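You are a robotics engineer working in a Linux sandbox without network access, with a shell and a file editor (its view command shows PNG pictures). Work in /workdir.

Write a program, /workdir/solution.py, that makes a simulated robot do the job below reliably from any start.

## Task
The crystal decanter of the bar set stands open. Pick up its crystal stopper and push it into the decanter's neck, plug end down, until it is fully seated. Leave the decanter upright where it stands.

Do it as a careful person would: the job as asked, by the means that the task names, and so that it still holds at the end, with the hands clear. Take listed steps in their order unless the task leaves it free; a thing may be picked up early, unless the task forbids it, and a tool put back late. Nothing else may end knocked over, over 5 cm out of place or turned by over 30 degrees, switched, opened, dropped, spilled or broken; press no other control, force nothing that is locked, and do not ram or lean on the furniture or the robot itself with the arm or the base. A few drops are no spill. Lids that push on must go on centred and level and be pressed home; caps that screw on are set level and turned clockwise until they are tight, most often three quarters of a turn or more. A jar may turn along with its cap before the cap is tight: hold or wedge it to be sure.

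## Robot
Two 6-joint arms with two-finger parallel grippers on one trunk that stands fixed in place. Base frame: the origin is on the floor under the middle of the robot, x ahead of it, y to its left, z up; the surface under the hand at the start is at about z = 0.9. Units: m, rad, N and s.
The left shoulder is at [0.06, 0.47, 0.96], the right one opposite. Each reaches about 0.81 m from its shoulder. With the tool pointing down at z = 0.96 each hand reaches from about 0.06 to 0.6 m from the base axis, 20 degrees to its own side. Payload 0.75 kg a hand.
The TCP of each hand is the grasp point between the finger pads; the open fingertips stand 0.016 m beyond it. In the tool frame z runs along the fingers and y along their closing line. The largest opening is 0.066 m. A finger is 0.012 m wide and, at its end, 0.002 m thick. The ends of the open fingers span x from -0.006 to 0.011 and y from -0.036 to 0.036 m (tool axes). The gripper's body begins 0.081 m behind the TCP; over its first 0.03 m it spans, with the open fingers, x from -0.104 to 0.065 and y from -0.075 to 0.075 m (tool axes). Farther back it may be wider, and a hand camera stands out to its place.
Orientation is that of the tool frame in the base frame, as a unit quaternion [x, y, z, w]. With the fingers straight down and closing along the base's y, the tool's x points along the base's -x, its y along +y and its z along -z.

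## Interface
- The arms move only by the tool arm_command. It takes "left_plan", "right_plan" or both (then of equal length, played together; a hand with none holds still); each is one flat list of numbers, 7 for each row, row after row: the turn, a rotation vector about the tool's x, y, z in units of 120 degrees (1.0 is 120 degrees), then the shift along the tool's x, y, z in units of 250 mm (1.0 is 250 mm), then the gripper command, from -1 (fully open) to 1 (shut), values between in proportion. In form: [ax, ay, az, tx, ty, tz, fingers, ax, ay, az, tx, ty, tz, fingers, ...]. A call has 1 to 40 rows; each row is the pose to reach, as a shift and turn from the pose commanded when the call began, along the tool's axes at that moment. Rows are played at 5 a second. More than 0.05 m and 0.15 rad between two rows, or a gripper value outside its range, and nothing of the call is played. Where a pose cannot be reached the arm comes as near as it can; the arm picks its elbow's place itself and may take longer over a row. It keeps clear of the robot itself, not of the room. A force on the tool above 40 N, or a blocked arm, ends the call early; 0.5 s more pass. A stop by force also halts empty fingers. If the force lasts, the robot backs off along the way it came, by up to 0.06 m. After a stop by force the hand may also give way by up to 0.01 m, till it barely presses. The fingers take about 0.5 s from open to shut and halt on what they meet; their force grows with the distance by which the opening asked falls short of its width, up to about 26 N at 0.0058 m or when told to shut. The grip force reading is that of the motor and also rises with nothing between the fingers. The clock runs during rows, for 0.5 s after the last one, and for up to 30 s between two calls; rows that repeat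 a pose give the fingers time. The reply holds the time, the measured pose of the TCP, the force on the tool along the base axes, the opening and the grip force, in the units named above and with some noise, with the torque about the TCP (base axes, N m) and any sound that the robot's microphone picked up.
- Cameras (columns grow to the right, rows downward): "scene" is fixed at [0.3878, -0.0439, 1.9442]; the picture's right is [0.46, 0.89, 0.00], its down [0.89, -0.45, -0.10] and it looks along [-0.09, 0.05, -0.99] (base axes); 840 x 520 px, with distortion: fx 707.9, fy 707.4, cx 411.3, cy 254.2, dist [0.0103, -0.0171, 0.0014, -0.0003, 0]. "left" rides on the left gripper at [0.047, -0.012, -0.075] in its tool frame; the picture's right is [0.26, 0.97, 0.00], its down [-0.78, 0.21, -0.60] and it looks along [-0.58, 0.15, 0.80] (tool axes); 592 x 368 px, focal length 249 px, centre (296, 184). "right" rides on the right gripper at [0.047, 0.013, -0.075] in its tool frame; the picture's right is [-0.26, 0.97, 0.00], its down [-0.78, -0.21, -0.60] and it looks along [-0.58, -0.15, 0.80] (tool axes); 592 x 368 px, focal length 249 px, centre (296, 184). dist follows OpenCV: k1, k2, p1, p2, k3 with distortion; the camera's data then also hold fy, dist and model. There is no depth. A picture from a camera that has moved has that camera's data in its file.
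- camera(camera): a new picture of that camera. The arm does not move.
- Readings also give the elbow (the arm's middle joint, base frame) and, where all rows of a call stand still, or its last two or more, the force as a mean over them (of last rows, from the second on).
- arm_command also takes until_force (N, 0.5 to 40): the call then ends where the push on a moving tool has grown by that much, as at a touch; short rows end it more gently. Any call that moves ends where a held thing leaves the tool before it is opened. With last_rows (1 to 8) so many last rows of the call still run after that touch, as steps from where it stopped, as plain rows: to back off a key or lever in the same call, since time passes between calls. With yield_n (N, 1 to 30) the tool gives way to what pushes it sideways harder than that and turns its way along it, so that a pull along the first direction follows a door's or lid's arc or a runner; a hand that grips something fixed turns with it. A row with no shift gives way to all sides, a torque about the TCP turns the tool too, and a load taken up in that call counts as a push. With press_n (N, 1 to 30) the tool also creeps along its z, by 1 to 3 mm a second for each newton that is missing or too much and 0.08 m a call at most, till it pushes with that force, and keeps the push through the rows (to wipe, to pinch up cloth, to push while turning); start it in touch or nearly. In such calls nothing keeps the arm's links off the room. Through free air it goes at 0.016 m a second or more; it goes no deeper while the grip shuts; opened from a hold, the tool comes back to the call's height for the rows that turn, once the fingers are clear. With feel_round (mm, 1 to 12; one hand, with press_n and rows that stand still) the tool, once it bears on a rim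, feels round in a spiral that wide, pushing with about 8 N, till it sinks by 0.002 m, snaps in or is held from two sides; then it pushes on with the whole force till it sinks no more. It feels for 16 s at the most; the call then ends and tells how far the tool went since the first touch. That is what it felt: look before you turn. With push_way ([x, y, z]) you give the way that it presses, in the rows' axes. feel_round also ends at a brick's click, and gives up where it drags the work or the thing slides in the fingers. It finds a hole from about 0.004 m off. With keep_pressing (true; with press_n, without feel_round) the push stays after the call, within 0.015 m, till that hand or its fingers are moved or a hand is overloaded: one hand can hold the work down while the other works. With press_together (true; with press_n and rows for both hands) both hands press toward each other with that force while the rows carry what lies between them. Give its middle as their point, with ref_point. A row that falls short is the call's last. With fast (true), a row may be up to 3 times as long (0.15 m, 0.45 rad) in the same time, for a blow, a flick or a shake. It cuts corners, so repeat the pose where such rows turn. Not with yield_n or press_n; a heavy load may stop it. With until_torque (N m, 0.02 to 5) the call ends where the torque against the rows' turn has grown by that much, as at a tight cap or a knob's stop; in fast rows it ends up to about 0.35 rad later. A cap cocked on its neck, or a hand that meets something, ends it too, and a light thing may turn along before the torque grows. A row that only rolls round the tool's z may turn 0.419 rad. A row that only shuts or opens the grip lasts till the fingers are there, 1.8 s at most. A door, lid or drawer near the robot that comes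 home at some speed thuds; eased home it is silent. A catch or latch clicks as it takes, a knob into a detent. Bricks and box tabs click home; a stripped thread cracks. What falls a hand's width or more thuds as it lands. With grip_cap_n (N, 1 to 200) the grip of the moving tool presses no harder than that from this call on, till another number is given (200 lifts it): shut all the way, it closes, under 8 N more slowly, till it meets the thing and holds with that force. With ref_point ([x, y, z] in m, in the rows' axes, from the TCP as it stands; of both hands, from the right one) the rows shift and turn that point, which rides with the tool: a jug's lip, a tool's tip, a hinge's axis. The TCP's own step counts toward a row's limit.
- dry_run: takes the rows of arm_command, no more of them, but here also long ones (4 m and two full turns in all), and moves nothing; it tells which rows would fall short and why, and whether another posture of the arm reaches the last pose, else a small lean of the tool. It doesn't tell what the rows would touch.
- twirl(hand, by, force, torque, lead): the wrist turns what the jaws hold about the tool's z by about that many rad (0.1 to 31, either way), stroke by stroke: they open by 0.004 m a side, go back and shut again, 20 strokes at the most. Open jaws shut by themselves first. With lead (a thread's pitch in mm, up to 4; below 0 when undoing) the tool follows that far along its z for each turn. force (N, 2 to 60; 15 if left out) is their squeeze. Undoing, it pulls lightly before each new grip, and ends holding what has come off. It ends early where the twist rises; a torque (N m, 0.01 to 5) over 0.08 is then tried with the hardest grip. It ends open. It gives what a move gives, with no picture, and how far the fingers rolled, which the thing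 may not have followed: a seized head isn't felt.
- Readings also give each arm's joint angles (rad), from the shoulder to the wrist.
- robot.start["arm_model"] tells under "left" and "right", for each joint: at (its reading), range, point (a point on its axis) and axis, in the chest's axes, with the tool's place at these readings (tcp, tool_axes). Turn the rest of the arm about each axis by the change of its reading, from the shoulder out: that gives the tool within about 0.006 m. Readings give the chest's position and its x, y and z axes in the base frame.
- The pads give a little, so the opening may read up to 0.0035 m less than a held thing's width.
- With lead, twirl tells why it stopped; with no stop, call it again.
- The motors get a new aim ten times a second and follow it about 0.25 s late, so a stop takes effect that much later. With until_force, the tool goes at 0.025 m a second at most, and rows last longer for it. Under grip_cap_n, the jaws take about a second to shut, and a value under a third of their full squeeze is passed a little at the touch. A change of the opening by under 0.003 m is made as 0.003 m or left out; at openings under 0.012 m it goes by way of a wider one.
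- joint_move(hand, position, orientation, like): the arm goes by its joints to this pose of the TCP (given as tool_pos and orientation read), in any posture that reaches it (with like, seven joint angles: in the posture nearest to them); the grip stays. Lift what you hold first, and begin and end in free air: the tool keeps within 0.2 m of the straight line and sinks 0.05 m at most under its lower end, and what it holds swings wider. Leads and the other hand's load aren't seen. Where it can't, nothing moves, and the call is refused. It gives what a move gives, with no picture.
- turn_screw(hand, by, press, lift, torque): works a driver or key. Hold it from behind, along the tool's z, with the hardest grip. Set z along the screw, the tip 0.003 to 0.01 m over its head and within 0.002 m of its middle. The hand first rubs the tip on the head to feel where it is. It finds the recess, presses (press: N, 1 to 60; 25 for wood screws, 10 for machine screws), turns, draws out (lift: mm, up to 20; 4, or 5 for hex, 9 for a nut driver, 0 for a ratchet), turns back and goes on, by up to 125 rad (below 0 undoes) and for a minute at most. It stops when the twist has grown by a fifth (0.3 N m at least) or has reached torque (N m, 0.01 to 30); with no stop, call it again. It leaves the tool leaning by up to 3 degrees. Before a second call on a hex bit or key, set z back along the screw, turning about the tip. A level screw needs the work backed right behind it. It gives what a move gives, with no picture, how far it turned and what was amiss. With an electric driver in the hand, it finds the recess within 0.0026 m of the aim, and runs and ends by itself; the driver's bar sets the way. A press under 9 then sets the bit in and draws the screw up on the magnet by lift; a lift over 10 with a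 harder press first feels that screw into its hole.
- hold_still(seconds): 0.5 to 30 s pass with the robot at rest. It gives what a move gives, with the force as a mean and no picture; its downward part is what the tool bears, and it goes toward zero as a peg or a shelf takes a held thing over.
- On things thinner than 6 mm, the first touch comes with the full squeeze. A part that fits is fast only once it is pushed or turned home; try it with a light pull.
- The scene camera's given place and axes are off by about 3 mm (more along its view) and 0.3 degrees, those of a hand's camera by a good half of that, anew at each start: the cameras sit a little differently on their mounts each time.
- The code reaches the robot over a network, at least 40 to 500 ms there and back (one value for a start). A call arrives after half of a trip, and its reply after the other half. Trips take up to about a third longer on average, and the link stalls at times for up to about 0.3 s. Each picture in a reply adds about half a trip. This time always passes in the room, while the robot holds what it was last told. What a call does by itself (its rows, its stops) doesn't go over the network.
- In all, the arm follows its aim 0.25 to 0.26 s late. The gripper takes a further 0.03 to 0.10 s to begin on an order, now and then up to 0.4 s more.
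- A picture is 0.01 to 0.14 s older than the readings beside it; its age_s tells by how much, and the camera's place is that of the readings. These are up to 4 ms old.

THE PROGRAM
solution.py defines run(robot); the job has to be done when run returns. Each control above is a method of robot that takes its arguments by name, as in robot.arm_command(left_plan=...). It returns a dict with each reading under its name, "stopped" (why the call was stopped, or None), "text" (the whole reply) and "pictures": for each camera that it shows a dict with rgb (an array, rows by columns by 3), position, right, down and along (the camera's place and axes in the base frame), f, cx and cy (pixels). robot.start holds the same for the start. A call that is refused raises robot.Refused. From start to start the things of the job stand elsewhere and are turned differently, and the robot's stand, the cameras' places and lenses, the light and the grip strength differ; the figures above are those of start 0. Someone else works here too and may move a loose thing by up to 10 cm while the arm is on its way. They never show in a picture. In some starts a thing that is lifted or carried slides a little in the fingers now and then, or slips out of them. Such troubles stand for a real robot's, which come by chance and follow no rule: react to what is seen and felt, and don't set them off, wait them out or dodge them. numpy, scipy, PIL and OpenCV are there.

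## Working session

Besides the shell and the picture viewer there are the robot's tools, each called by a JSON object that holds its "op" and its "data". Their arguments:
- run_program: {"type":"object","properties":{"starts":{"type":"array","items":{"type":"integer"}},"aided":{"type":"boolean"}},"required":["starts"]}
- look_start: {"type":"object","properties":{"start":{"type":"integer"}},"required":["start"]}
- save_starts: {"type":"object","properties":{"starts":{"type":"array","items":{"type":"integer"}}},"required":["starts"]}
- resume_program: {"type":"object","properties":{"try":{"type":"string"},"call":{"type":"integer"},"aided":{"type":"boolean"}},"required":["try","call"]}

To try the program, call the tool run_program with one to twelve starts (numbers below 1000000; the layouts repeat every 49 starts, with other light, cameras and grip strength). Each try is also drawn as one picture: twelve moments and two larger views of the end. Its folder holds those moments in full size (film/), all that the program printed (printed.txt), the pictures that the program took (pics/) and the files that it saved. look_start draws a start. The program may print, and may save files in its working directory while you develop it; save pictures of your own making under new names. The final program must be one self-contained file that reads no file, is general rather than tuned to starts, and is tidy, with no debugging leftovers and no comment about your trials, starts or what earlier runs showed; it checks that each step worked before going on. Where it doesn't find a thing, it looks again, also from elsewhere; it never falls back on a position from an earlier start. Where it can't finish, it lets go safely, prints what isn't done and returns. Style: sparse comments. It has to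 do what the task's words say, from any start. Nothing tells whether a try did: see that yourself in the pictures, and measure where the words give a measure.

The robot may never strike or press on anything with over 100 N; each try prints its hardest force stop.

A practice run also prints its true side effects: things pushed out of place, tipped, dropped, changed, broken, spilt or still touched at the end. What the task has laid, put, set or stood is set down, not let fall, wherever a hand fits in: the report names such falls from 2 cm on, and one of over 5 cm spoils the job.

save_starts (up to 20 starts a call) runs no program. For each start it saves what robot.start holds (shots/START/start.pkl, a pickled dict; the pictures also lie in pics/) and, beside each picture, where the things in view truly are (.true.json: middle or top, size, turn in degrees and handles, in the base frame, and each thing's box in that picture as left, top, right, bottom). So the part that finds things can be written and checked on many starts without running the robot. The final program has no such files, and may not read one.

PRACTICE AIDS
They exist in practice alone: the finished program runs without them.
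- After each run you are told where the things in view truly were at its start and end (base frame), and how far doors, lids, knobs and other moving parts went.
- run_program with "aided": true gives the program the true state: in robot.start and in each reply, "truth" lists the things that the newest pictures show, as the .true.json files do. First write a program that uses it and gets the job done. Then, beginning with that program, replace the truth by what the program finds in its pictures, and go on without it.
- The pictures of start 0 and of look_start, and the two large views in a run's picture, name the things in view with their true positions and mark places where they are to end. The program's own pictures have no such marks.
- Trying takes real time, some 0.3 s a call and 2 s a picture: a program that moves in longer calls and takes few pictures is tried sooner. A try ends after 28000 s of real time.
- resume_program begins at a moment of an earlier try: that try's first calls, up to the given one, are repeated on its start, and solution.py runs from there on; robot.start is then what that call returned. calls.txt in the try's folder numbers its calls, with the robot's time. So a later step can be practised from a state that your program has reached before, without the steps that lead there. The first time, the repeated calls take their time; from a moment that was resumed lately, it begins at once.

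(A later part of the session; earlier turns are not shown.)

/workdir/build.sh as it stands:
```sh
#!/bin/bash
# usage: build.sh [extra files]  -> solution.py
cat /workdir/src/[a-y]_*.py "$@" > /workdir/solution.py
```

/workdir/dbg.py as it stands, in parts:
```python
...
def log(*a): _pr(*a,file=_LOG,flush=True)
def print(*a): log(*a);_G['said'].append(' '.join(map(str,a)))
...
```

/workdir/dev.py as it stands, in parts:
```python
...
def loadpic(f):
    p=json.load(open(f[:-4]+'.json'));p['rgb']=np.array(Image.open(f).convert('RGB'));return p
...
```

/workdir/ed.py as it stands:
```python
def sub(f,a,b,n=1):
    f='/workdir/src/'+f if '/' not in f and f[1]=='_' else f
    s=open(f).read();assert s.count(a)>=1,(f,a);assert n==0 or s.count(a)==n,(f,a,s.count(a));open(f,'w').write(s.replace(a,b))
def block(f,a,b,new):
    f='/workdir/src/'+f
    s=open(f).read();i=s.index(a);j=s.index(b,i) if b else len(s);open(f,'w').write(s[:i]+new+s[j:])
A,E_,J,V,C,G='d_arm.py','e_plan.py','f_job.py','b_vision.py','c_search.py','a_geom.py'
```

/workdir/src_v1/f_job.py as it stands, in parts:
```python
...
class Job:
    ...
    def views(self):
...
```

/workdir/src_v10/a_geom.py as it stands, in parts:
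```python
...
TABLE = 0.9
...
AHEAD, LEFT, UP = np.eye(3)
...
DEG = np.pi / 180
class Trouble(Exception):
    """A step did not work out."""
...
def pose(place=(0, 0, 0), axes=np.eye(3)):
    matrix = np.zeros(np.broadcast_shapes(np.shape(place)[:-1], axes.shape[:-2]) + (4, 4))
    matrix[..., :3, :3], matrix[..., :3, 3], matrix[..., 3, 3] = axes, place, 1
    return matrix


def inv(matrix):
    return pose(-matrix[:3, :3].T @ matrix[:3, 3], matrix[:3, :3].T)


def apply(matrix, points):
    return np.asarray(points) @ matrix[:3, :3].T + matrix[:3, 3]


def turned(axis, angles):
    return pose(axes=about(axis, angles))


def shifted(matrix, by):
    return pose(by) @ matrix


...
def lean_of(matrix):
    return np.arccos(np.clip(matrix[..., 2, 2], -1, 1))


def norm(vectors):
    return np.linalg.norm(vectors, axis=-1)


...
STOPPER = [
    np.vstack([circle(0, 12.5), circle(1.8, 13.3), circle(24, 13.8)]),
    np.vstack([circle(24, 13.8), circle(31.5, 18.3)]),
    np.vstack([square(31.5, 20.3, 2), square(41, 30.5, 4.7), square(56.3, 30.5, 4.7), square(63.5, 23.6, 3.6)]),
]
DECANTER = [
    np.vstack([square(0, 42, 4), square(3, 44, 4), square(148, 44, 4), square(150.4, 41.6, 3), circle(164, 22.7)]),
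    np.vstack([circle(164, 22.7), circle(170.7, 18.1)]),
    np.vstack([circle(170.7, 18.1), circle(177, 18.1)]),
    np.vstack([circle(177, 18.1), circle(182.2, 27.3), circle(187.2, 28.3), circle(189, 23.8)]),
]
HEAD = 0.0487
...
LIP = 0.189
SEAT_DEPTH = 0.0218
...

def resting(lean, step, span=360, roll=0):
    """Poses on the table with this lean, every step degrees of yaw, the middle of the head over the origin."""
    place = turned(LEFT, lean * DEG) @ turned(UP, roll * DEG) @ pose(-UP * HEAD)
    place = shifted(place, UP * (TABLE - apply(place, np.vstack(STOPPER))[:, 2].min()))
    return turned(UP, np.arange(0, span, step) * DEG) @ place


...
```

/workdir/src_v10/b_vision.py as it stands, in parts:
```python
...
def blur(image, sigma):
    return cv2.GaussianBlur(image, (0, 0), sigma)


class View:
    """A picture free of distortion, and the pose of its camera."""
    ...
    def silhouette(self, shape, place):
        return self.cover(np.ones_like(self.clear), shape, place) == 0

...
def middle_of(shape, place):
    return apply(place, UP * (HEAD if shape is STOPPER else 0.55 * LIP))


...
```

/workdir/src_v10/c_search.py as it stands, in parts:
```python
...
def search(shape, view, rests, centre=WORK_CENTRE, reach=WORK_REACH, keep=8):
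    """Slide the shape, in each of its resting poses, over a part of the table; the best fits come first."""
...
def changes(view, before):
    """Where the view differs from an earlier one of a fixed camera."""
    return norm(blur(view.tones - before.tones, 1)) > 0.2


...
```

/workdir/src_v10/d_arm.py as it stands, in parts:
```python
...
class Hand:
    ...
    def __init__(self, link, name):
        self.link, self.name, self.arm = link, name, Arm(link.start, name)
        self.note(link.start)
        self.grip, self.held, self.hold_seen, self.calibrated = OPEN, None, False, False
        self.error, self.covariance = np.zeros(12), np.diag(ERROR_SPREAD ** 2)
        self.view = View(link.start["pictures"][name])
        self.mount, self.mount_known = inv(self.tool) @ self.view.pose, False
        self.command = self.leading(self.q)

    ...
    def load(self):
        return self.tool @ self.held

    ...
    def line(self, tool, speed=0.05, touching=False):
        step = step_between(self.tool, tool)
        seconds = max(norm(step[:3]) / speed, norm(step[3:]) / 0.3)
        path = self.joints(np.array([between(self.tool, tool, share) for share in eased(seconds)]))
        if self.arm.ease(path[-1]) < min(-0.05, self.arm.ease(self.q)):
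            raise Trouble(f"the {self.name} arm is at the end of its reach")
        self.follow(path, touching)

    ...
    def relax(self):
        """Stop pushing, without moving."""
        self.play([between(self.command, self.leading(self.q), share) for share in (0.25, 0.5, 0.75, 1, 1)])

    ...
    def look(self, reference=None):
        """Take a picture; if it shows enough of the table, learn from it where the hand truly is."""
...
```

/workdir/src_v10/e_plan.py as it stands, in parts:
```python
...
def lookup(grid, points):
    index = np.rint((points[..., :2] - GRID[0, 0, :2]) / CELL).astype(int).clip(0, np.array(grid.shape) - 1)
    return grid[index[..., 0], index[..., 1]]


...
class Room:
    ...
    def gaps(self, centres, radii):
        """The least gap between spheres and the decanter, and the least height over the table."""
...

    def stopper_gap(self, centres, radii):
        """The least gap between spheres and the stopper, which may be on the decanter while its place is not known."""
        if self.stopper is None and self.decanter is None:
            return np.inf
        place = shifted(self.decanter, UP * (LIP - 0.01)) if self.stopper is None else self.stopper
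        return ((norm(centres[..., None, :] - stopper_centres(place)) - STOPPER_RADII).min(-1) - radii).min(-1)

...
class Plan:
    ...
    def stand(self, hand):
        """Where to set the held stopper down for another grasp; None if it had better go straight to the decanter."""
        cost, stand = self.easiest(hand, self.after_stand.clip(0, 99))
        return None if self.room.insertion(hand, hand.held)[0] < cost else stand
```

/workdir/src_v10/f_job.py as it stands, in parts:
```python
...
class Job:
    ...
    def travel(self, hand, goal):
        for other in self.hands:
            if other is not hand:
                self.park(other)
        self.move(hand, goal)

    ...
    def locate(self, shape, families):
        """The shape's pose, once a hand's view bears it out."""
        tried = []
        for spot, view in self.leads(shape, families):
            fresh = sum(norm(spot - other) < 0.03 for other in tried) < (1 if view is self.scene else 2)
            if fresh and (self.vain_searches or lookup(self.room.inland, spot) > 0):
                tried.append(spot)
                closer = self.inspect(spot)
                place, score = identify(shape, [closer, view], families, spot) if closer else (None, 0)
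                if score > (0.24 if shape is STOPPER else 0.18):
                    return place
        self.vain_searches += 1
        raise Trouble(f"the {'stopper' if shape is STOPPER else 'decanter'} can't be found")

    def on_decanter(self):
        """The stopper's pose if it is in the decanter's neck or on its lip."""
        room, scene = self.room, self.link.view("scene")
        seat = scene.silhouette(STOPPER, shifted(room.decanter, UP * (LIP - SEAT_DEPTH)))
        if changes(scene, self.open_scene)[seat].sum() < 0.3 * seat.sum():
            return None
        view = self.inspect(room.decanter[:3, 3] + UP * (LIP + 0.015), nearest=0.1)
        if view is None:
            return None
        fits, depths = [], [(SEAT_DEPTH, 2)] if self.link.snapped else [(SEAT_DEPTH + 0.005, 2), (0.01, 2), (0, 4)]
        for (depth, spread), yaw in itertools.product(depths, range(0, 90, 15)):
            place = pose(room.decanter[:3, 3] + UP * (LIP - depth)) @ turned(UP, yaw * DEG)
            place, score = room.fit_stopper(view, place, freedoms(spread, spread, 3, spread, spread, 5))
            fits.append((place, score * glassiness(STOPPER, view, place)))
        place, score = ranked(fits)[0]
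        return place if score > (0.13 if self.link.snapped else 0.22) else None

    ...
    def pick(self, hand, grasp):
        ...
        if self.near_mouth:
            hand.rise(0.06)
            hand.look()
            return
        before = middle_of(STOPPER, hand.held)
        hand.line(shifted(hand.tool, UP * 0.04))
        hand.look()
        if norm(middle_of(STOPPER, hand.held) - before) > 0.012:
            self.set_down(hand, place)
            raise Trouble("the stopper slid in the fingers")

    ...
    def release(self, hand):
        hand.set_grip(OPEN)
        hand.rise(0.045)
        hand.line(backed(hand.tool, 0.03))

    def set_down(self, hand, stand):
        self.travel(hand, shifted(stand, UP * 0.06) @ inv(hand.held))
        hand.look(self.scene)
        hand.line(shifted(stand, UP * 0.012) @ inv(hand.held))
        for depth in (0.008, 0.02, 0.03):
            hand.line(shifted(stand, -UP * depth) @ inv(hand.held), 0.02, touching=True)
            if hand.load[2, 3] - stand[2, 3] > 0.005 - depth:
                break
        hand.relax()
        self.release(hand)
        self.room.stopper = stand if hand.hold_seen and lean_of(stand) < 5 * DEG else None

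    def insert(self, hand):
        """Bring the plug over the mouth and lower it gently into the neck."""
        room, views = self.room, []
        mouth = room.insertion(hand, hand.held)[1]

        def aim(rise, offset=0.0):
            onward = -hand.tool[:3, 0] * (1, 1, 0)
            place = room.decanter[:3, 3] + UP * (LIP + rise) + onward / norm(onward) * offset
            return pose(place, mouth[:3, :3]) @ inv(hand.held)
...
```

```bash
cd /workdir && grep -v "tile" runs/054_start7/log.txt | cut -c1-200 | grep -n "==\|on_dec\|Trouble\|DROP\|TRUE\|identify" | sed -n 70,110p; ls runs/054_start7 runs/054_start7/pics | head -100 | tr '\n' ' '
```

```text
223:== press t 604.7 call 230 right
231:== on_decanter t 620.5 call 237
232:    TRUE sto [0.409, -0.085, 1.099] y36.0 t0 dec [0.409, -0.085, 0.994] y-173.0 t0
233:  on_decanter: none -1.00
234:== survey t 620.5 call 239
237:  identify D [ 408.8  -75.6 1004. ] ['0.30'] [ 410.   -79.9 1004. ] 0
238:== on_decanter t 634.3 call 243
239:  on_decanter: none -1.00
242:  identify S [391.3 -36.4 931. ] ['0.19', '0.19', '0.17', '0.22', '0.16'] [421.2 -49.8 930.5] 90
248:  identify S [ 715.7 -206.8  931. ] ['0.00', '0.00', '0.00', '0.00', '0.00'] [ 685.1 -237.9  948.7] 0
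251:  identify S [ 600.9 -231.4  931. ] ['0.00', '0.00', '0.00', '0.00', '0.00'] [ 578.1 -253.6  948.7] 0
254:  identify S [ 596.4 -228.5  931. ] ['0.00', '0.00', '0.00', '0.00', '0.00'] [ 584.7 -233.2  948.7] 0
258:  identify S [461.8 -55.3 931. ] ['0.22', '0.23', '0.21', '0.23', '0.24'] [475.4 -26.2 937.6] 56
259:== nudge t 703.0 call 266
260:Trouble: no hand can get at the stopper.
264:== survey t 713.9 call 270
267:  identify D [ 408.8  -75.6 1004. ] ['0.30'] [ 410.1  -78.9 1004. ] 0
268:== on_decanter t 726.1 call 274
269:  on_decanter: none -1.00
272:  identify S [391.3 -36.5 931. ] ['0.19', '0.19', '0.20', '0.20', '0.18'] [393.7 -53.9 926.1] 85
278:  identify S [ 716.1 -208.8  931. ] ['0.00', '0.00', '0.00', '0.00', '0.00'] [ 680.  -241.8  948.7] 0
281:  identify S [ 623.6 -226.1  931. ] ['0.18', '0.21', '0.16', '0.17', '0.07'] [ 641.2 -229.7  914.8] 180
284:  identify S [ 596.1 -231.3  931. ] ['0.00', '0.00', '0.00', '0.00', '0.00'] [ 588.2 -259.6  948.7] 0
290:  identify S [628.5  64.5 914.8] ['0.12', '0.14', '0.17', '0.16', '0.14'] [655.   94.5 928.4] 65
293:  identify S [494.4  46.7 931. ] ['0.07', '0.05', '0.05', '0.09', '0.07'] [524.5  33.2 935. ] 86
296:  identify S [481.3 -25.8 931. ] ['0.14', '0.01', '0.07', '0.05', '0.19'] [453.7 -46.7 937.6] 56
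301:  identify S [713.6 163.6 931. ] ['0.00', '0.00', '0.00', '0.00', '0.00'] [713.4 134.4 948.7] 0
303:  identify S [639.8 176.3 931. ] ['0.19', '0.17', '0.20', '0.16', '0.20'] [646.  169.6 937.6] 56
308:  identify S [696.8 183.4 948.7] ['0.15', '0.14', '0.14', '0.13', '0.13'] [675.9 140.9 957.5] 10
313:  identify S [ 513.6 -379.   931. ] ['0.07', '0.07', '0.00', '0.00', '0.08'] [ 510.7 -348.5  937.6] 56
316:  identify S [589.   91.1 931. ] ['0.13', '0.11', '0.16', '0.19', '0.17'] [623.9 121.4 930.5] 90
320:  identify S [621.  89. 931.] ['0.13', '0.15', '0.13', '0.16', '0.12'] [639.6 107.5 930.5] 90
328:  identify S [ 719.2 -343.5  914.8] ['0.14', '0.09', '0.14', '0.14', '0.14'] [ 760.5 -372.2  937.6] 56
331:  identify S [ 718.5 -339.1  914.8] ['0.08', '0.06', '0.10', '0.07', '0.17'] [ 752.2 -379.1  937.6] 56
334:  identify S [ 606.1 -188.9  931. ] ['0.00', '0.00', '0.00', '0.00', '0.00'] [ 582.2 -211.2  948.7] 0
339:  identify S [ 631.3 -228.7  931. ] ['0.10', '0.00', '0.17', '0.12', '0.13'] [ 627.9 -234.7  926. ] 63
342:  identify S [ 599.2 -283.2  931. ] ['0.00', '0.00', '0.00', '0.00', '0.00'] [ 600.5 -282.7  948.7] 0
345:  identify S [ 601.1 -281.5  931. ] ['0.15', '0.23', '0.05', '0.21', '0.06'] [ 576.4 -265.4  914.8] 180
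352:  identify S [560.6  51.2 948.7] ['0.11', '0.10', '0.11', '0.14', '0.09'] [583.4  89.3 930.5] 90
358:  identify S [ 658.6 -374.1  931. ] ['0.04', '0.06', '0.00', '0.00', '0.07'] [ 620.3 -341.4  937.6] 56
361:  identify S [ 556.  -372.5  931. ] ['0.04', '0.06', '0.03', '0.00', '0.03'] [ 589.2 -329.2  914.8] 180
runs/054_start7: calls.txt film film.png fits.jpg log.txt pics printed.txt solution.py views.pkl  runs/054_start7/pics: 000_left.json 000_left.png 000_right.json 000_right.png 000_scene.json 000_scene.png 004_scene.json 004_scene.png 007_right.json 007_right.png 009_right.json 009_right.png 013_left.json 013_left.png 016_scene.json 016_scene.png 017_left.json 017_left.png 021_left.json 021_left.png 025_left.json 025_left.png 034_scene.json 034_scene.png 038_scene.json 038_scene.png 041_right.json 041_right.png 043_right.json 043_right.png 047_left.json 047_left.png 050_scene.json 050_scene.png 051_left.json 051_left.png 055_left.json 055_left.png 057_left.json 057_left.png 062_left.json 062_left.png 063_scene.json 063_scene.png 069_scene.json 069_scene.png 073_scene.json 073_scene.png 075_right.json 075_right.png 078_right.json 078_right.png 082_left.json 082_left.png 086_scene.json 086_scene.png 087_right.json 087_right.png 091_right.json 091_right.png 096_right.json 096_right.png 101_right.json 101_right.png 102_scene.json 102_scene.png 110_scene.json 110_scene.png 113_scene.json 113_scene.png 115_right.json 115_right.png 117_right.json 117_right.png 120_right.json 120_right.png 124_left.json 124_left.png 131_scene.json 131_scene.png 134_scene.json 134_scene.png 136_right.json 136_right.png 138_right.json 138_right.png 142_scene.json 142_scene.png 
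```

```bash
cd /workdir && grep -n "scene" runs/054_start7/calls.txt | sed -n 1,30p | cut -c1-100 | tr '\n' ';'; ls runs/054_start7/pics | grep "scene.png" | head -40 | tr '\n' ' '; grep -v "tile" runs/054_start7/log.txt | cut -c1-200 | grep -n "==\|on_dec\|Trouble\|DROP\|TRUE\|identify" | sed -n 44,70p; grep -v "tile" runs/054_start16/log.txt | cut -c1-220 | sed -n 135,150p
```

```text
000_scene.png 004_scene.png 016_scene.png 034_scene.png 038_scene.png 050_scene.png 063_scene.png 069_scene.png 073_scene.png 086_scene.png 102_scene.png 110_scene.png 113_scene.png 131_scene.png 134_scene.png 142_scene.png 154_scene.png 167_scene.png 169_scene.png 177_scene.png 187_scene.png 200_scene.png 203_scene.png 216_scene.png 221_scene.png 224_scene.png 236_scene.png 249_scene.png 252_scene.png 270_scene.png 271_scene.png 273_scene.png 276_scene.png 304_scene.png 306_scene.png 309_scene.png 434_scene.png 437_scene.png 450_scene.png 459_scene.png 134:  identify D [ 408.8  -75.3 1004. ] ['0.32'] [ 410.4  -79.5 1004. ] 0
136:  identify S [311.  277.3 930. ] ['0.20', '0.18', '0.40', '0.33', '0.21'] [313.4 269.3 931. ] 66
137:== pick t 392.7 call 146 left (array([ 0. ,  0. , 48.7]), 140)
147:    TRUE sto [0.317, 0.253, 0.958] y119.0 t65 dec [0.409, -0.085, 0.994] y-173.0 t0
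149:    TRUE sto [0.318, 0.253, 0.959] y119.0 t65 dec [0.409, -0.085, 0.994] y-173.0 t0
150:== set_down t 420.3 call 158 left (array([340., 150., 900.]), 0)
151:    TRUE sto [0.338, 0.144, 0.987] y-120.0 t2 dec [0.409, -0.085, 0.994] y-173.0 t0
159:    TRUE sto [0.341, 0.144, 0.932] y-119.0 t0 dec [0.409, -0.085, 0.994] y-173.0 t0
160:== pick t 454.9 call 170 right (array([ 0. ,  0. , 48.7]), 140)
175:    TRUE sto [0.342, 0.145, 0.936] y-118.0 t21 dec [0.409, -0.085, 0.994] y-173.0 t0
177:    TRUE sto [0.334, 0.118, 0.924] y-137.0 t65 dec [0.409, -0.085, 0.994] y-173.0 t0
178:== insert t 491.8 call 186 right
180:Trouble: the stopper slipped out of the fingers.
184:== survey t 501.3 call 191
185:    TRUE dec [0.409, -0.085, 0.994] y-173.0 t0
188:    TRUE sto [0.334, 0.118, 0.924] y-137.0 t65 dec [0.409, -0.085, 0.994] y-173.0 t0
190:  identify D [ 408.8  -75.3 1004. ] ['0.34'] [ 411.  -82. 1004.] 0
192:  identify S [331. 115. 930.] ['0.14', '0.21', '0.37', '0.28', '0.23'] [323.2 112.7 931. ] 66
193:== pick t 534.0 call 201 right (array([ 0. ,  0. , 48.7]), 145)
203:    TRUE sto [0.333, 0.118, 0.952] y-137.0 t64 dec [0.409, -0.085, 0.994] y-173.0 t0
205:    TRUE sto [0.333, 0.118, 0.953] y-137.0 t64 dec [0.409, -0.085, 0.994] y-173.0 t0
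206:== insert t 575.4 call 218 right
207:    TRUE sto [0.353, -0.046, 1.13] y58.0 t9 dec [0.409, -0.085, 0.994] y-173.0 t0
208:    TRUE sto [0.353, -0.047, 1.13] y58.0 t9 dec [0.409, -0.085, 0.994] y-173.0 t0
211:    TRUE sto [0.407, -0.085, 1.158] y36.0 t1 dec [0.409, -0.085, 0.994] y-173.0 t0
216:    TRUE sto [0.409, -0.086, 1.132] y36.0 t1 dec [0.409, -0.085, 0.994] y-173.0 t0
223:== press t 604.7 call 230 right
    call 134 t 267.4 [0.3869, 0.0522, 1.0288] [2.5, 2.0, -10.0] 0.0602 elbow 0.789 follow<_ff<line 
    call 135 t 269.1 [0.3824, 0.0462, 1.054] [4.5, 7.4, -6.7] 0.0602 elbow 0.761 follow<_ff<line 
    call 136 t 270.9 [0.3737, 0.0338, 1.0818] [5.4, 9.3, -5.8] 0.0602 elbow 0.761 follow<_ff<line 
    TRUE sto [0.371, 0.031, 1.046] y-135.0 t0 dec [0.458, -0.137, 0.994] y8.0 t0
== insert t 270.9 call 137 right
    call 138 t 274.5 [0.3952, -0.1158, 1.1921] [8.0, 5.7, 9.3] 0.0 elbow 0.984 follow<_ff<move heard: thud, thud | stopped in row 12 (right hand): the held thing left the tool; the commanded pose is now the measured one
Trouble: the stopper slipped out of the fingers.
    TRUE sto [0.125, -0.044, 0.857] y-128.0 t65 dec [0.458, -0.137, 0.994] y8.0 t0
== survey t 274.5 call 139
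    TRUE dec [0.458, -0.137, 0.994] y8.0 t0
  search 2.1s [('0.31', [450.0, -137.0], 0), ('0.31', [450.0, -137.0], 0), ('0.18', [689.0, 94.0], 0), ('0.13', [718.0, 189.0], 0)]
  look right placed [-0.2 -0.5 -0.3 -0.1  0.   0. ]
  identify D [ 449.5 -137.4 1004. ] ['0.33'] [ 449.8 -136.7 1004. ] 0
    TRUE sto [0.125, -0.043, 0.857] y-128.0 t66 dec [0.458, -0.137, 0.994] y8.0 t0
  look left placed [-0.1  0.4  0.2 -0.1 -0.   0. ]
  identify S [410.9 151.9 930. ] ['0.00', '0.00', '0.00', '0.00', '0.00'] [410.3 121.  948.7] 0
```

```bash
cd /workdir && cat > /tmp/v.py <<'E'
import cv2,numpy as np
ims=[cv2.imread(f'runs/054_start7/pics/{n}_scene.png') for n in ('000','221','224','270')]
print(ims[0].shape)
cv2.imwrite('pics/a.jpg',np.vstack([np.hstack(ims[:2]),np.hstack(ims[2:])]))
E
python /tmp/v.py
```

```text
(520, 840, 3)
```

View /workdir/pics/a.jpg

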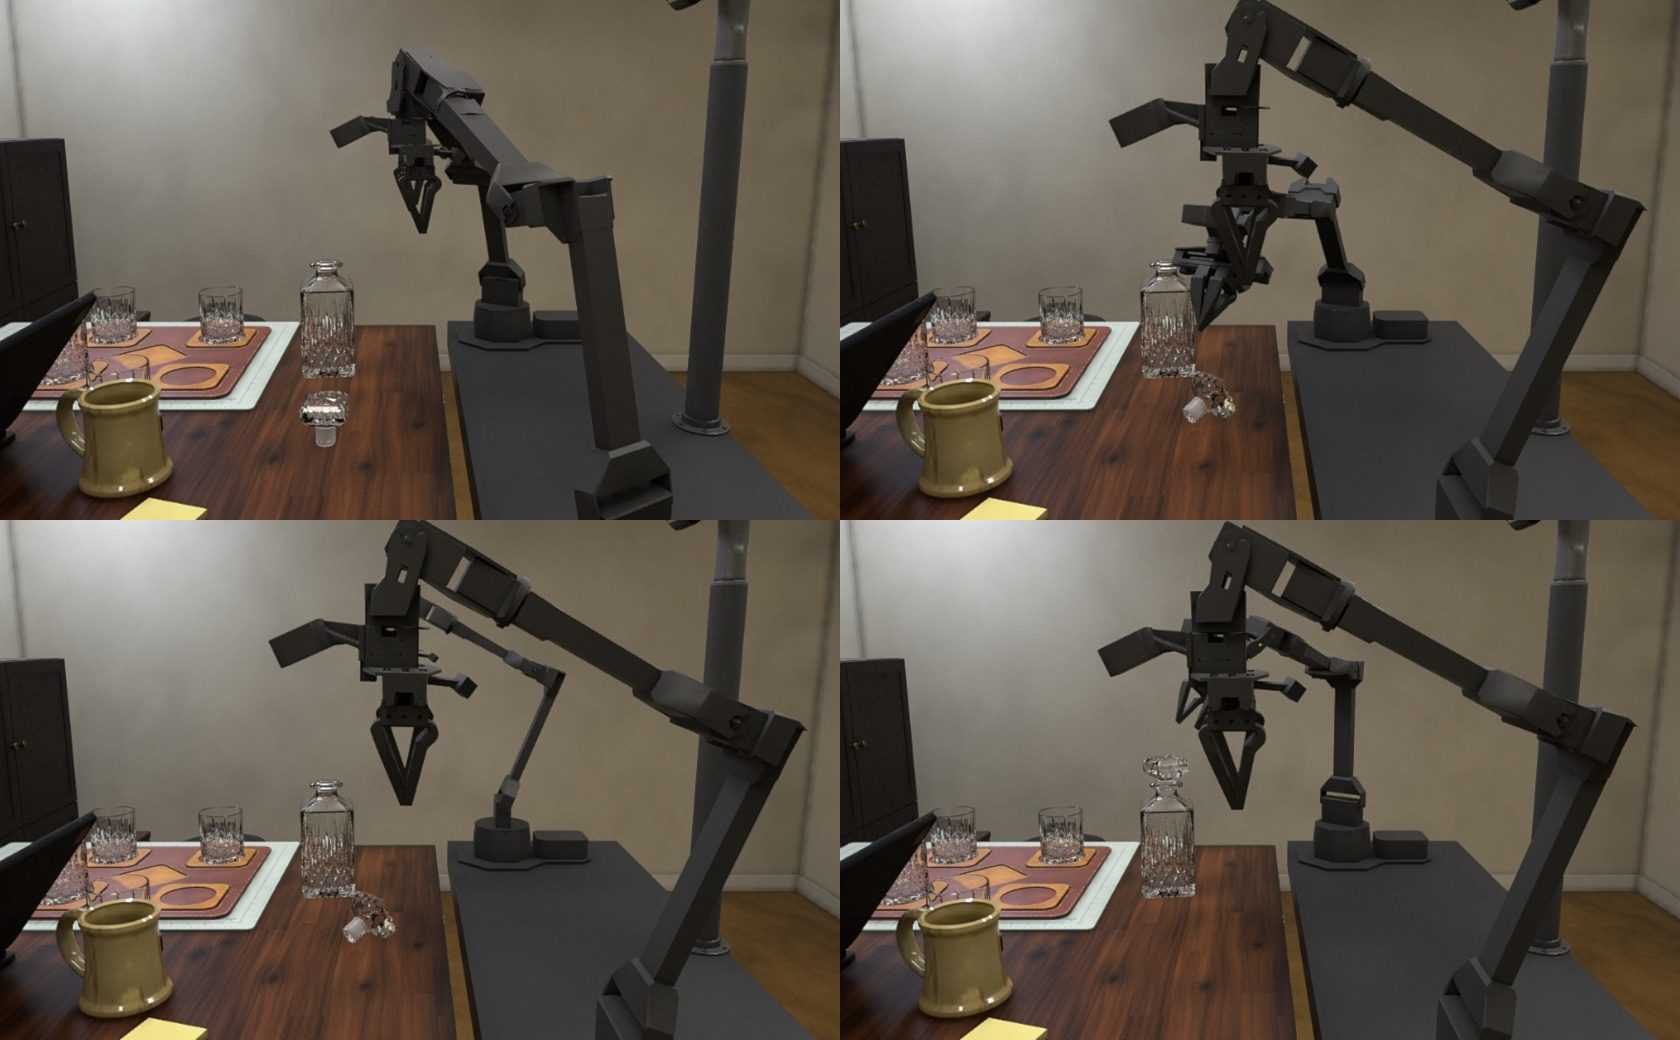

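```bash
cd /workdir && cat t38.py; cat dev.py | head -30
```

```text
from dev import *
o=[]
for d in sorted(glob.glob('runs/03[5-9]*')+glob.glob('runs/0[45]*')):
    try: V=pickle.load(open(d+'/views.pkl','rb'))
    except Exception: continue
    txt=open(d+'/log.txt').read()
    D=[v['decanter'] for v in V if v['decanter'] is not None]
    if not D or 'is seated' not in txt: continue
    F=sorted(glob.glob(d+'/pics/*_scene.png'))
    v0,v1=View(loadpic(F[1])),View(loadpic(F[-1]));seat=v1.silhouette(STOPPER,shifted(D[-1],UP*(LIP-SEAT_DEPTH)))
    o.append((round(float(changes(v1,v0)[seat].sum()/max(1,seat.sum())),2),int(seat.sum()),d[5:]))
print(len(o),sorted(o)[:8],sorted(o,key=lambda x:x[1])[:5])
import glob,pickle,json,time
from PIL import Image
for _f in sorted(glob.glob('/workdir/src/[a-y]_*.py')): exec(compile(open(_f).read(),_f,'exec'))
np.set_printoptions(precision=2,suppress=True,linewidth=200)
STARTS=sorted(int(p.split('/')[-2]) for p in glob.glob('/workdir/shots/*/start.pkl'))
def start(s): return pickle.load(open(f'/workdir/shots/{s}/start.pkl','rb'))
def truth(s):
    o={}
    for s2 in (s,):
        for c in ('left','right','scene'):
            for t in json.load(open(f'/workdir/shots/{s2}/pics/000_{c}.true.json'))['things']: o[t['name']]=t
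    if 'crystal stopper' not in o: o['crystal stopper']=dict(centre=[.48,.15,.932],yaw=-90)
    return o
def loadpic(f):
    p=json.load(open(f[:-4]+'.json'));p['rgb']=np.array(Image.open(f).convert('RGB'));return p
def draw(v,pts,box=None,S=3,size=130,gamma=.75):
    uv=v.project(pts);m=(uv.min(0)+uv.max(0))/2 if box is None else box
    M=np.array([[S,0,S*(size/2-m[0])],[0,S,S*(size/2-m[1])]])
    im=cv2.warpAffine(((v.rgb/255)**gamma*255).astype(np.uint8),M,(int(size*S),int(size*S)),flags=cv2.INTER_CUBIC)
    for p,ok in zip(uv@M[:,:2].T+M[:,2],v.shows(uv)): cv2.circle(im,(int(round(p[0])),int(round(p[1]))),1,(0,255,0) if ok else (255,0,255),-1)
    return im
def tile(ims,cols):
    ims=list(ims)
    while len(ims)%cols: ims.append(np.zeros_like(ims[0]))
    return np.vstack([np.hstack(ims[i:i+cols]) for i in range(0,len(ims),cols)])
def label(im,t):
    cv2.putText(im,t,(3,14),0,.45,(255,255,0),1,cv2.LINE_AA);return im
def save(im,f='/workdir/pics/a.jpg'): Image.fromarray(im).save(f,quality=90)
def standing(x,y,yaw,z=TABLE): return pose((x,y,z),rot(UP*yaw))
def yaw_of(m): return np.arctan2(m[1,0]-m[0,1],m[0,0]+m[1,1])
```

```bash
cd /workdir && cat > t40.py <<'E'
from dev import *
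o=[];n=[]
for d in sorted(glob.glob('runs/03[5-9]*')+glob.glob('runs/0[45]*')):
    try: V=pickle.load(open(d+'/views.pkl','rb'))
    except Exception: continue
    txt=open(d+'/log.txt').read()
    D=[v['decanter'] for v in V if v['decanter'] is not None]
    F=sorted(glob.glob(d+'/pics/*_scene.png'))
    if d.endswith('054_start7'): F=[F[0],d+'/pics/224_scene.png',F[2],d+'/pics/270_scene.png']
    elif not D or 'is seated' not in txt: continue
    if len(F)<4: continue
    v0,v2,v1=View(loadpic(F[1])),View(loadpic(F[0])),View(loadpic(F[-1]));seat=v1.silhouette(STOPPER,shifted(D[-1],UP*(LIP-SEAT_DEPTH)))
    row=[]
    for a in (v1,v2):
        c=norm(blur(a.tones-v0.tones,1));c2=blur(norm(a.tones-v0.tones),1)
        row+=[(c[seat]>.2).mean(),(c[seat]>.12).mean(),(c2[seat]>.2).mean()]
    o.append((np.round(row,2).tolist(),d[5:]))
print(len(o))
for r in sorted(o)[:10]: print(r)
print(np.percentile([r[0] for r in o],[0,5,50,90,95,100],axis=0))
E
python t40.py
```

```text
134
([0.24, 0.46, 0.32, 0.0, 0.0, 0.0], '054_start7')
([0.54, 0.61, 0.57, 0.0, 0.0, 0.0], '052_start4')
([0.57, 0.66, 0.63, 0.05, 0.06, 0.05], '040_start2345')
([0.59, 0.66, 0.63, 0.21, 0.22, 0.22], '035_start71')
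([0.59, 0.68, 0.65, 0.0, 0.01, 0.0], '037_start81')
([0.59, 0.72, 0.67, 0.0, 0.01, 0.0], '050_start21')
([0.6, 0.67, 0.64, 0.02, 0.02, 0.02], '039_start95')
([0.61, 0.7, 0.65, 0.0, 0.0, 0.0], '051_start8')
([0.61, 0.7, 0.66, 0.0, 0.0, 0.0], '038_start90')
([0.61, 0.7, 0.66, 0.0, 0.0, 0.0], '039_start88')
[[0.24 0.46 0.32 0.   0.   0.  ]
 [0.61 0.69 0.65 0.   0.   0.  ]
 [0.68 0.74 0.71 0.   0.   0.  ]
 [0.73 0.8  0.77 0.07 0.09 0.07]
 [0.74 0.81 0.78 0.23 0.24 0.23]
 [0.77 0.85 0.8  0.57 0.59 0.57]]
```

```bash
cd /workdir && cat > t41.py <<'E'
import re,glob,numpy as np
good=[];bad=[]
for d in sorted(glob.glob('runs/03[0-9]*')+glob.glob('runs/0[45]*')):
    try: L=open(d+'/log.txt').read().split('\n')
    except Exception: continue
    T=None
    for i,l in enumerate(L):
        m=re.match(r'\s+TRUE sto \[(.*?)\]',l)
        if m: T=np.array([float(x) for x in m.group(1).split(',')])*1000
        m=re.match(r"\s+identify S \[(.*?)\] \[(.*?)\] \[(.*?)\] (\d+)",l)
        if m and T is not None:
            s=max(float(x) for x in re.findall(r"-?[\d.]+",m.group(2)));P=np.array(m.group(3).split(),float)
            (good if np.linalg.norm((P-T)[:2])<35 and abs(P[2]-T[2])<50 else bad).append((s,d[5:],P.round().tolist(),T.round().tolist()))
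print(len(good),len(bad))
for g in sorted(good)[:22]: print('G',g)
print(np.histogram([b[0] for b in bad],[0,.2,.22,.24,.26,.28,.3,.35,1]))
for g in sorted(bad)[::-1][:22]: print('B',g)
E
python t41.py
```

```text
321 951
G (0.26, '049_start23', [381.0, -202.0, 915.0], [378.0, -200.0, 932.0])
G (0.27, '047_start72', [330.0, 47.0, 915.0], [333.0, 43.0, 932.0])
G (0.28, '054_start0', [326.0, -16.0, 925.0], [349.0, -2.0, 924.0])
G (0.29, '047_start72', [321.0, 78.0, 915.0], [324.0, 74.0, 932.0])
G (0.29, '049_start23', [382.0, -170.0, 930.0], [387.0, -182.0, 930.0])
G (0.3, '054_start22', [473.0, -172.0, 915.0], [478.0, -168.0, 932.0])
G (0.31, '032_start41', [446.0, 69.0, 931.0], [444.0, 59.0, 924.0])
G (0.31, '038_start117', [358.0, 68.0, 930.0], [367.0, 79.0, 930.0])
G (0.31, '054_start0', [250.0, -108.0, 915.0], [254.0, -112.0, 932.0])
G (0.31, '054_start18', [552.0, -15.0, 936.0], [563.0, -32.0, 929.0])
G (0.32, '053_start319', [435.0, 148.0, 931.0], [445.0, 139.0, 924.0])
G (0.33, '043_start204', [430.0, 148.0, 949.0], [430.0, 150.0, 932.0])
G (0.33, '051_start8', [412.0, 239.0, 915.0], [417.0, 239.0, 932.0])
G (0.34, '038_start117', [352.0, 70.0, 930.0], [361.0, 80.0, 930.0])
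G (0.34, '042_start204', [430.0, 148.0, 949.0], [430.0, 150.0, 932.0])
G (0.34, '054_start16', [340.0, 10.0, 915.0], [347.0, 9.0, 932.0])
G (0.34, '054_start19', [427.0, 200.0, 949.0], [430.0, 200.0, 932.0])
G (0.35, '031_start31', [341.0, -76.0, 915.0], [337.0, -74.0, 932.0])
G (0.35, '039_start89', [437.0, 102.0, 949.0], [430.0, 100.0, 932.0])
G (0.35, '040_start24680', [410.0, 88.0, 931.0], [396.0, 77.0, 924.0])
G (0.35, '043_start245', [380.0, 102.0, 949.0], [380.0, 100.0, 932.0])
G (0.35, '043_start251', [373.0, 152.0, 949.0], [380.0, 150.0, 932.0])
(array([739,  96,  69,  26,  17,   3,   1,   0]), array([0.  , 0.2 , 0.22, 0.24, 0.26, 0.28, 0.3 , 0.35, 1.  ]))
B (0.32, '031_start31', [490.0, -162.0, 915.0], [338.0, -72.0, 959.0])
B (0.28, '054_start7', [391.0, -46.0, 931.0], [409.0, -85.0, 1099.0])
B (0.28, '054_start24', [443.0, -119.0, 930.0], [432.0, 119.0, 964.0])
B (0.28, '054_start24', [442.0, -120.0, 930.0], [432.0, 119.0, 964.0])
B (0.27, '054_start7', [731.0, -461.0, 938.0], [409.0, -85.0, 1099.0])
B (0.27, '054_start24', [442.0, -120.0, 930.0], [432.0, 119.0, 964.0])
B (0.27, '054_start16', [467.0, -168.0, 930.0], [125.0, -43.0, 857.0])
B (0.27, '054_start16', [435.0, -157.0, 915.0], [125.0, -43.0, 857.0])
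B (0.27, '054_start16', [435.0, -157.0, 915.0], [125.0, -44.0, 857.0])
B (0.27, '042_start204', [629.0, -321.0, 917.0], [469.0, 47.0, 1091.0])
B (0.26, '054_start7', [645.0, 140.0, 915.0], [409.0, -85.0, 1099.0])
B (0.26, '054_start24', [443.0, -119.0, 930.0], [432.0, 119.0, 964.0])
B (0.26, '054_start24', [443.0, -120.0, 930.0], [432.0, 119.0, 964.0])
B (0.26, '054_start24', [438.0, -54.0, 915.0], [432.0, 119.0, 964.0])
B (0.26, '054_start19', [384.0, -53.0, 930.0], [386.0, -212.0, 1158.0])
B (0.26, '054_start16', [467.0, -169.0, 930.0], [125.0, -43.0, 857.0])
B (0.26, '054_start16', [467.0, -169.0, 930.0], [125.0, -44.0, 857.0])
B (0.26, '054_start16', [432.0, -103.0, 930.0], [125.0, -44.0, 857.0])
B (0.26, '054_start16', [432.0, -107.0, 931.0], [125.0, -44.0, 857.0])
B (0.26, '031_start31', [490.0, -200.0, 915.0], [338.0, -72.0, 959.0])
B (0.26, '031_start31', [471.0, -174.0, 930.0], [338.0, -72.0, 959.0])
B (0.25, '054_start7', [724.0, -458.0, 938.0], [409.0, -85.0, 1099.0])
```

```bash
cd /workdir && cat > t42.py <<'E'
import re,glob,numpy as np
for d in sorted(glob.glob('runs/0[2-5][0-9]*')):
    try: L=open(d+'/log.txt').read().split('\n')
    except Exception: continue
    step=None
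    for i,l in enumerate(L):
        if l.startswith('=='): step=l.split()[1]
        m=re.search(r"held ([\d.]+) d \[(.*?)\] \[(.*?)\]",l)
        if m:
            dd=np.array(m.group(2).split(),float);r=np.array(m.group(3).split(),float)
            if np.linalg.norm(dd)>6 or np.linalg.norm(r)>10:
                nxt=[x.split()[1] if x.startswith('==') else x[:45] for x in L[i+1:] if x.startswith(('==','Trouble','The st','Not d'))][:3]
                print(d[5:],step,m.group(1),dd,r,nxt)
E
python t42.py | cut -c1-220
```

```text
022_start16 pick 0.43 [-4.6  0.6 35.6] [-1.1 -1.   1.3] ['set_down', 'pick', 'insert']
022_start7 set_down 0.35 [ 5.  -0.1 10.7] [ 0.1 -4.8 -0.1] ['pick', 'insert', 'press']
023_start19 set_down 0.37 [2.4 0.2 6.3] [ 0.1 -0.3  0.1] ['pick', 'insert', 'Trouble: the stopper slipped out of the finge']
023_start19 set_down 0.36 [-1.4 -0.2  8. ] [0.2 6.7 0.2] ['survey', 'pick', 'insert']
023_start19 insert 0.29 [-10.   -0.2 -16.7] [-0.7 17.1 -0.1] ['press', 'Trouble: the stopper slipped out of the finge', 'survey']
028_start19 insert 0.37 [ 4.  -0.1  5.3] [-0.3 -7.2  0.3] ['press', 'on_decanter', 'The stopper is seated.']
028_start28 insert 0.35 [ -3.3  -2.4 -16.6] [  0.4 -68.9  -0.2] ['Trouble: the left arm did not get there (out ', 'Trouble: the left arm is at the end of its re', 'set_down']
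028_start28 set_down 0.22 [-13.1   0.1  18.5] [-0.  -2.8  0.4] ['pick', 'Trouble: the stopper is not where it was.', 'survey']
028_start32 insert 0.28 [22.9 -1.7 22. ] [ 0.1  1.7 -0.5] ['Trouble: the stopper sits askew in the finger', 'set_down', 'Trouble: the right arm did not get there (out']
028_start32 insert 0.27 [  0.5  -2.1 -31.9] [ 1.8 39.9  0.5] ['Trouble: the stopper sits askew in the finger', 'set_down', 'Trouble: the right arm did not get there (out']
031_start32 insert 0.38 [ 4.4 -0.2  7.9] [-0.1 -3.3  0.6] ['press', 'on_decanter', 'The stopper is seated.']
031_start34 set_down 0.40 [2.6 0.3 6.2] [ 0.7 -1.  -0.6] ['pick', 'insert', 'press']
032_start31 pick 0.37 [16.3 -2.4 28.6] [-0.3  0.7  0.1] ['set_down', 'Trouble: the stopper slipped out of the finge', 'survey']
033_start48 insert 0.27 [-0.3 -0.1 10.4] [ 0.3 -1.4  0.4] ['press', 'on_decanter', 'pick']
035_start65 set_down 0.35 [4.2 0.1 6.4] [ 0.4 -6.3  0.6] ['survey', 'pick', 'set_down']
036_start70 pick 0.37 [ 7.4  0.3 16.8] [-0.8 -0.2  0.9] ['set_down', 'Trouble: the stopper slid in the fingers.', 'survey']
036_start70 insert 0.36 [6.5 0.  7.7] [  0.2 -10.6  -0.2] ['press', 'on_decanter', 'The stopper is seated.']
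036_start76 pick 0.40 [ 2.3 -0.7  6.8] [ 0.1 -0.5 -0.4] ['set_down', 'pick', 'insert']
036_start76 set_down 0.37 [3.2 0.1 5.4] [ 0.6 -1.4  0.3] ['pick', 'insert', 'press']
037_start85 pick 0.43 [-1.7 -0.3  6.1] [ 0.2 -1.9 -0.1] ['set_down', 'pick', 'insert']
039_start96 insert 0.38 [ 3.5 -0.3  5.9] [ 0.2 -5.  -0. ] ['press', 'on_decanter', 'The stopper is seated.']
040_start2345 pick 0.37 [3.5 0.6 7.5] [ 0.9 -4.1  0.1] ['set_down', 'pick', 'insert']
040_start24680 insert 0.34 [2.2 0.3 5.7] [ 0.4 -2.5  0.4] ['press', 'on_decanter', 'The stopper is seated.']
043_start268 set_down 0.28 [ 2.5 -0.1 -0.3] [  0.3 -12.7   0.1] ['survey', 'on_decanter', 'pick']
047_start268 insert 0.37 [-0.8  0.5  9.4] [ 0.5 -0.4 -0.9] ['press', 'on_decanter', 'The stopper is seated.']
047_start72 set_down 0.43 [ 3.6 -0.1  5.3] [-0.2  2.2  0.1] ['pick', 'insert', 'Trouble: the stopper slipped out of the finge']
047_start72 pick 0.37 [-6.1  0.4 32.7] [-1.9  0.4  3.2] ['set_down', 'Trouble: the stopper slid in the fingers.', 'survey']
047_start72 set_down 0.40 [-0.8 -0.2  7.5] [-0.1 -3.1  0.2] ['pick', 'insert', 'Trouble: forced no snap.']
047_start72 pick 0.35 [15.   0.7 20.4] [-1.6 -0.7 -0. ] ['set_down', 'Trouble: the stopper slid in the fingers.', 'survey']
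049_start23 insert 0.31 [ 4.8 -0.1  3.2] [ -0.1 -11.2   0.5] ['Trouble: the stopper has turned in the finger', 'set_down', 'pick']
050_start21 pick 0.40 [ 9.3 -0.8 22.9] [ 1.4 -0.6  1.2] ['set_down', 'Trouble: the stopper slipped out of the finge', 'survey']
051_start36 pick 0.41 [ 5.9 -0.8 12.5] [-0.7 -0.7  0.1] ['set_down', 'Trouble: the stopper slid in the fingers.', 'survey']
051_start41 pick 0.33 [15.6  0.9 17.7] [ 0.6  0.3 -0.6] ['set_down', 'Trouble: the stopper slid in the fingers.', 'survey']
051_start8 pick 0.39 [-10.3   2.2  25.8] [-0.9 -1.  -0.1] ['set_down', 'Trouble: the stopper slipped out of the finge', 'survey']
054_start15 pick 0.41 [11.3 -0.1 16.7] [ 0.5 -0.  -0.6] ['set_down', 'Trouble: the stopper slid in the fingers.', 'survey']
054_start16 pick 0.36 [11.8  0.2 18.5] [ -1.  -10.    1.1] ['set_down', 'Trouble: the right arm is at the end of its r', 'insert']
054_start2 insert 0.38 [ 0.3  0.  13.1] [ 0.1 -2.6  0.1] ['Trouble: forced slip.', 'survey', 'on_decanter']
054_start7 set_down 0.37 [-0.3  0.1  7.6] [ 0.6 -1.5  0. ] ['pick', 'insert', 'Trouble: the stopper slipped out of the finge']
054_start7 insert 0.37 [-8.3  1.6 31.4] [-3.3  4.2  0.2] ['press', 'on_decanter', 'survey']
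```

```bash
cd /workdir && cat > /tmp/e.py <<'E'
from ed import *
sub(G,'''def resting(lean, step, span=360, roll=0):
    """Poses on the table with this lean, every step degrees of yaw, the middle of the head over the origin."""
    place = turned(LEFT, lean * DEG) @ turned(UP, roll * DEG) @ pose(-UP * HEAD)
    place = shifted(place, UP * (TABLE - apply(place, np.vstack(STOPPER))[:, 2].min()))
    return turned(UP, np.arange(0, span, step) * DEG) @ place
''','''def grounded(stopper):
    return shifted(stopper, UP * (TABLE - apply(stopper, np.vstack(STOPPER))[:, 2].min()))


def resting(lean, step, span=360, roll=0):
    """Poses on the table with this lean, every step degrees of yaw, the middle of the head over the origin."""
    place = grounded(turned(LEFT, lean * DEG) @ turned(UP, roll * DEG) @ pose(-UP * HEAD))
    return turned(UP, np.arange(0, span, step) * DEG) @ place
''')
sub(A,'hold_seen','secure',0);sub(J,'hold_seen','secure',0)
sub(J,'''            self.set_down(hand, place)
            raise Trouble("the stopper slid''','''            hand.secure = False
            self.lower(hand, grounded(hand.load))
            raise Trouble("the stopper slid''')
block(J,'    def set_down(self','    def insert(self','''    def lower(self, hand, stand):
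        """Let the stopper down till the table bears it, and let go."""
        for depth in (0.008, 0.02, 0.03):
            hand.line(shifted(stand, -UP * depth) @ inv(hand.held), 0.02, touching=True)
            if hand.load[2, 3] - stand[2, 3] > 0.005 - depth:
                break
        hand.relax()
        self.release(hand)

    def set_down(self, hand, stand):
        self.travel(hand, shifted(stand, UP * 0.06) @ inv(hand.held))
        hand.look(self.scene)
        hand.line(shifted(stand, UP * 0.012) @ inv(hand.held))
        self.lower(hand, stand)
        self.room.stopper = stand if hand.secure and lean_of(stand) < 5 * DEG else None

''')
sub(J,'''        if changes(scene, self.open_scene)[seat].sum() < 0.3 * seat.sum():''','''        if not self.link.snapped and changes(scene, self.open_scene)[seat].sum() < 0.1 * seat.sum():''')
sub(J,'''                if score > (0.24 if shape is STOPPER else 0.18):
                    return place''','''                if score > 0.18 and (shape is DECANTER or score > self.room.proof_needed(place)):
                    return place''')
sub(E_,'''    def stopper_gap(self''','''    def proof_needed(self, stopper):
        """How well a stopper must fit the pictures: other cut glass looks much like it."""
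        head = middle_of(STOPPER, stopper)
        if self.gaps(head[None], 0)[0] < 0.01:
            return np.inf
        return 0.24 if lookup(self.bare, head) > 0 else 0.29

    def stopper_gap(self''')
E
PYTHONPATH=. python /tmp/e.py && grep -n hold_seen dbg*.py t*.py | head; cat > t43.py <<'E'
import re,glob,numpy as np
R=[]
for d in sorted(glob.glob('runs/04[4-9]*')+glob.glob('runs/05*')):
    try: L=open(d+'/log.txt').read().split('\n')
    except Exception: continue
    D=re.search(r'dec \[(.*?)\]',L[0]);
    if not D: continue
    D=np.array(D.group(1).split(','),float)*1000
    for i,l in enumerate(L):
        if l.startswith('== insert'):
            for x in L[i+1:i+8]:
                if x.startswith('=='): break
                m=re.search(r'look (\w+).* at \[(.*?)\]',x)
                if m: R.append((d[5:],m.group(1),*D[:2].round(),*(np.array(m.group(2).split(),float)[:2]-D[:2]).round()));break
import collections
print(len(R));A=np.array([r[2:] for r in R]);print(np.percentile(A[:,0],[0,25,50,75,100]),np.percentile(A[:,2],[0,10,25,50,75,100]),np.percentile(A[:,0]+A[:,2],[0,10,25,50,75,100]))
for r in R[::4]: print(r)
E
python t43.py | sed 's/np.float64//g'
```

```text
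111
[286. 349. 439. 472. 513.] [-119.   -59.   -29.5  -21.    10.5   52. ] [297.  342.  361.  414.  443.5 498. ]
('044_start255', 'left', (378.0), (-76.0), (4.0), (124.0))
('047_start255', 'left', (378.0), (-76.0), (2.0), (123.0))
('047_start3', 'left', (503.0), (41.0), (-27.0), (109.0))
('047_start3', 'left', (503.0), (41.0), (-28.0), (109.0))
('047_start3', 'left', (503.0), (41.0), (-29.0), (111.0))
('047_start41', 'left', (462.0), (-22.0), (-25.0), (112.0))
('047_start88', 'left', (346.0), (53.0), (9.0), (115.0))
('048_start13', 'left', (456.0), (-17.0), (-28.0), (128.0))
('048_start28', 'left', (456.0), (-30.0), (-31.0), (121.0))
('048_start41', 'left', (462.0), (-22.0), (-27.0), (112.0))
('049_start23', 'right', (472.0), (-20.0), (-30.0), (-124.0))
('049_start30', 'right', (439.0), (-92.0), (-74.0), (16.0))
('049_start38', 'right', (513.0), (-80.0), (-70.0), (12.0))
('049_start72', 'left', (472.0), (-20.0), (-28.0), (119.0))
('050_start25', 'right', (492.0), (-63.0), (-32.0), (-120.0))
('050_start42', 'right', (410.0), (-143.0), (-56.0), (30.0))
('051_start10', 'left', (378.0), (-76.0), (8.0), (117.0))
('051_start27', 'right', (422.0), (-143.0), (2.0), (-81.0))
('051_start36', 'right', (317.0), (-128.0), (35.0), (-105.0))
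('051_start44', 'right', (424.0), (-112.0), (9.0), (-115.0))
('052_start20', 'right', (312.0), (-52.0), (49.0), (-106.0))
('052_start46', 'right', (286.0), (-71.0), (40.0), (-108.0))
('053_start300', 'left', (331.0), (-24.0), (7.0), (124.0))
('053_start319', 'right', (492.0), (-63.0), (6.0), (-80.0))
('053_start340', 'left', (286.0), (-71.0), (51.0), (106.0))
('054_start15', 'right', (344.0), (-33.0), (46.0), (-110.0))
('054_start2', 'right', (480.0), (-137.0), (-50.0), (37.0))
('054_start5', 'left', (302.0), (-56.0), (47.0), (105.0))
```

```bash
cd /workdir && ./build.sh dbg.py && python -c "import ast;ast.parse(open('solution.py').read())" && awk 'length>120' src/*.py
```

```text
(no output)
```

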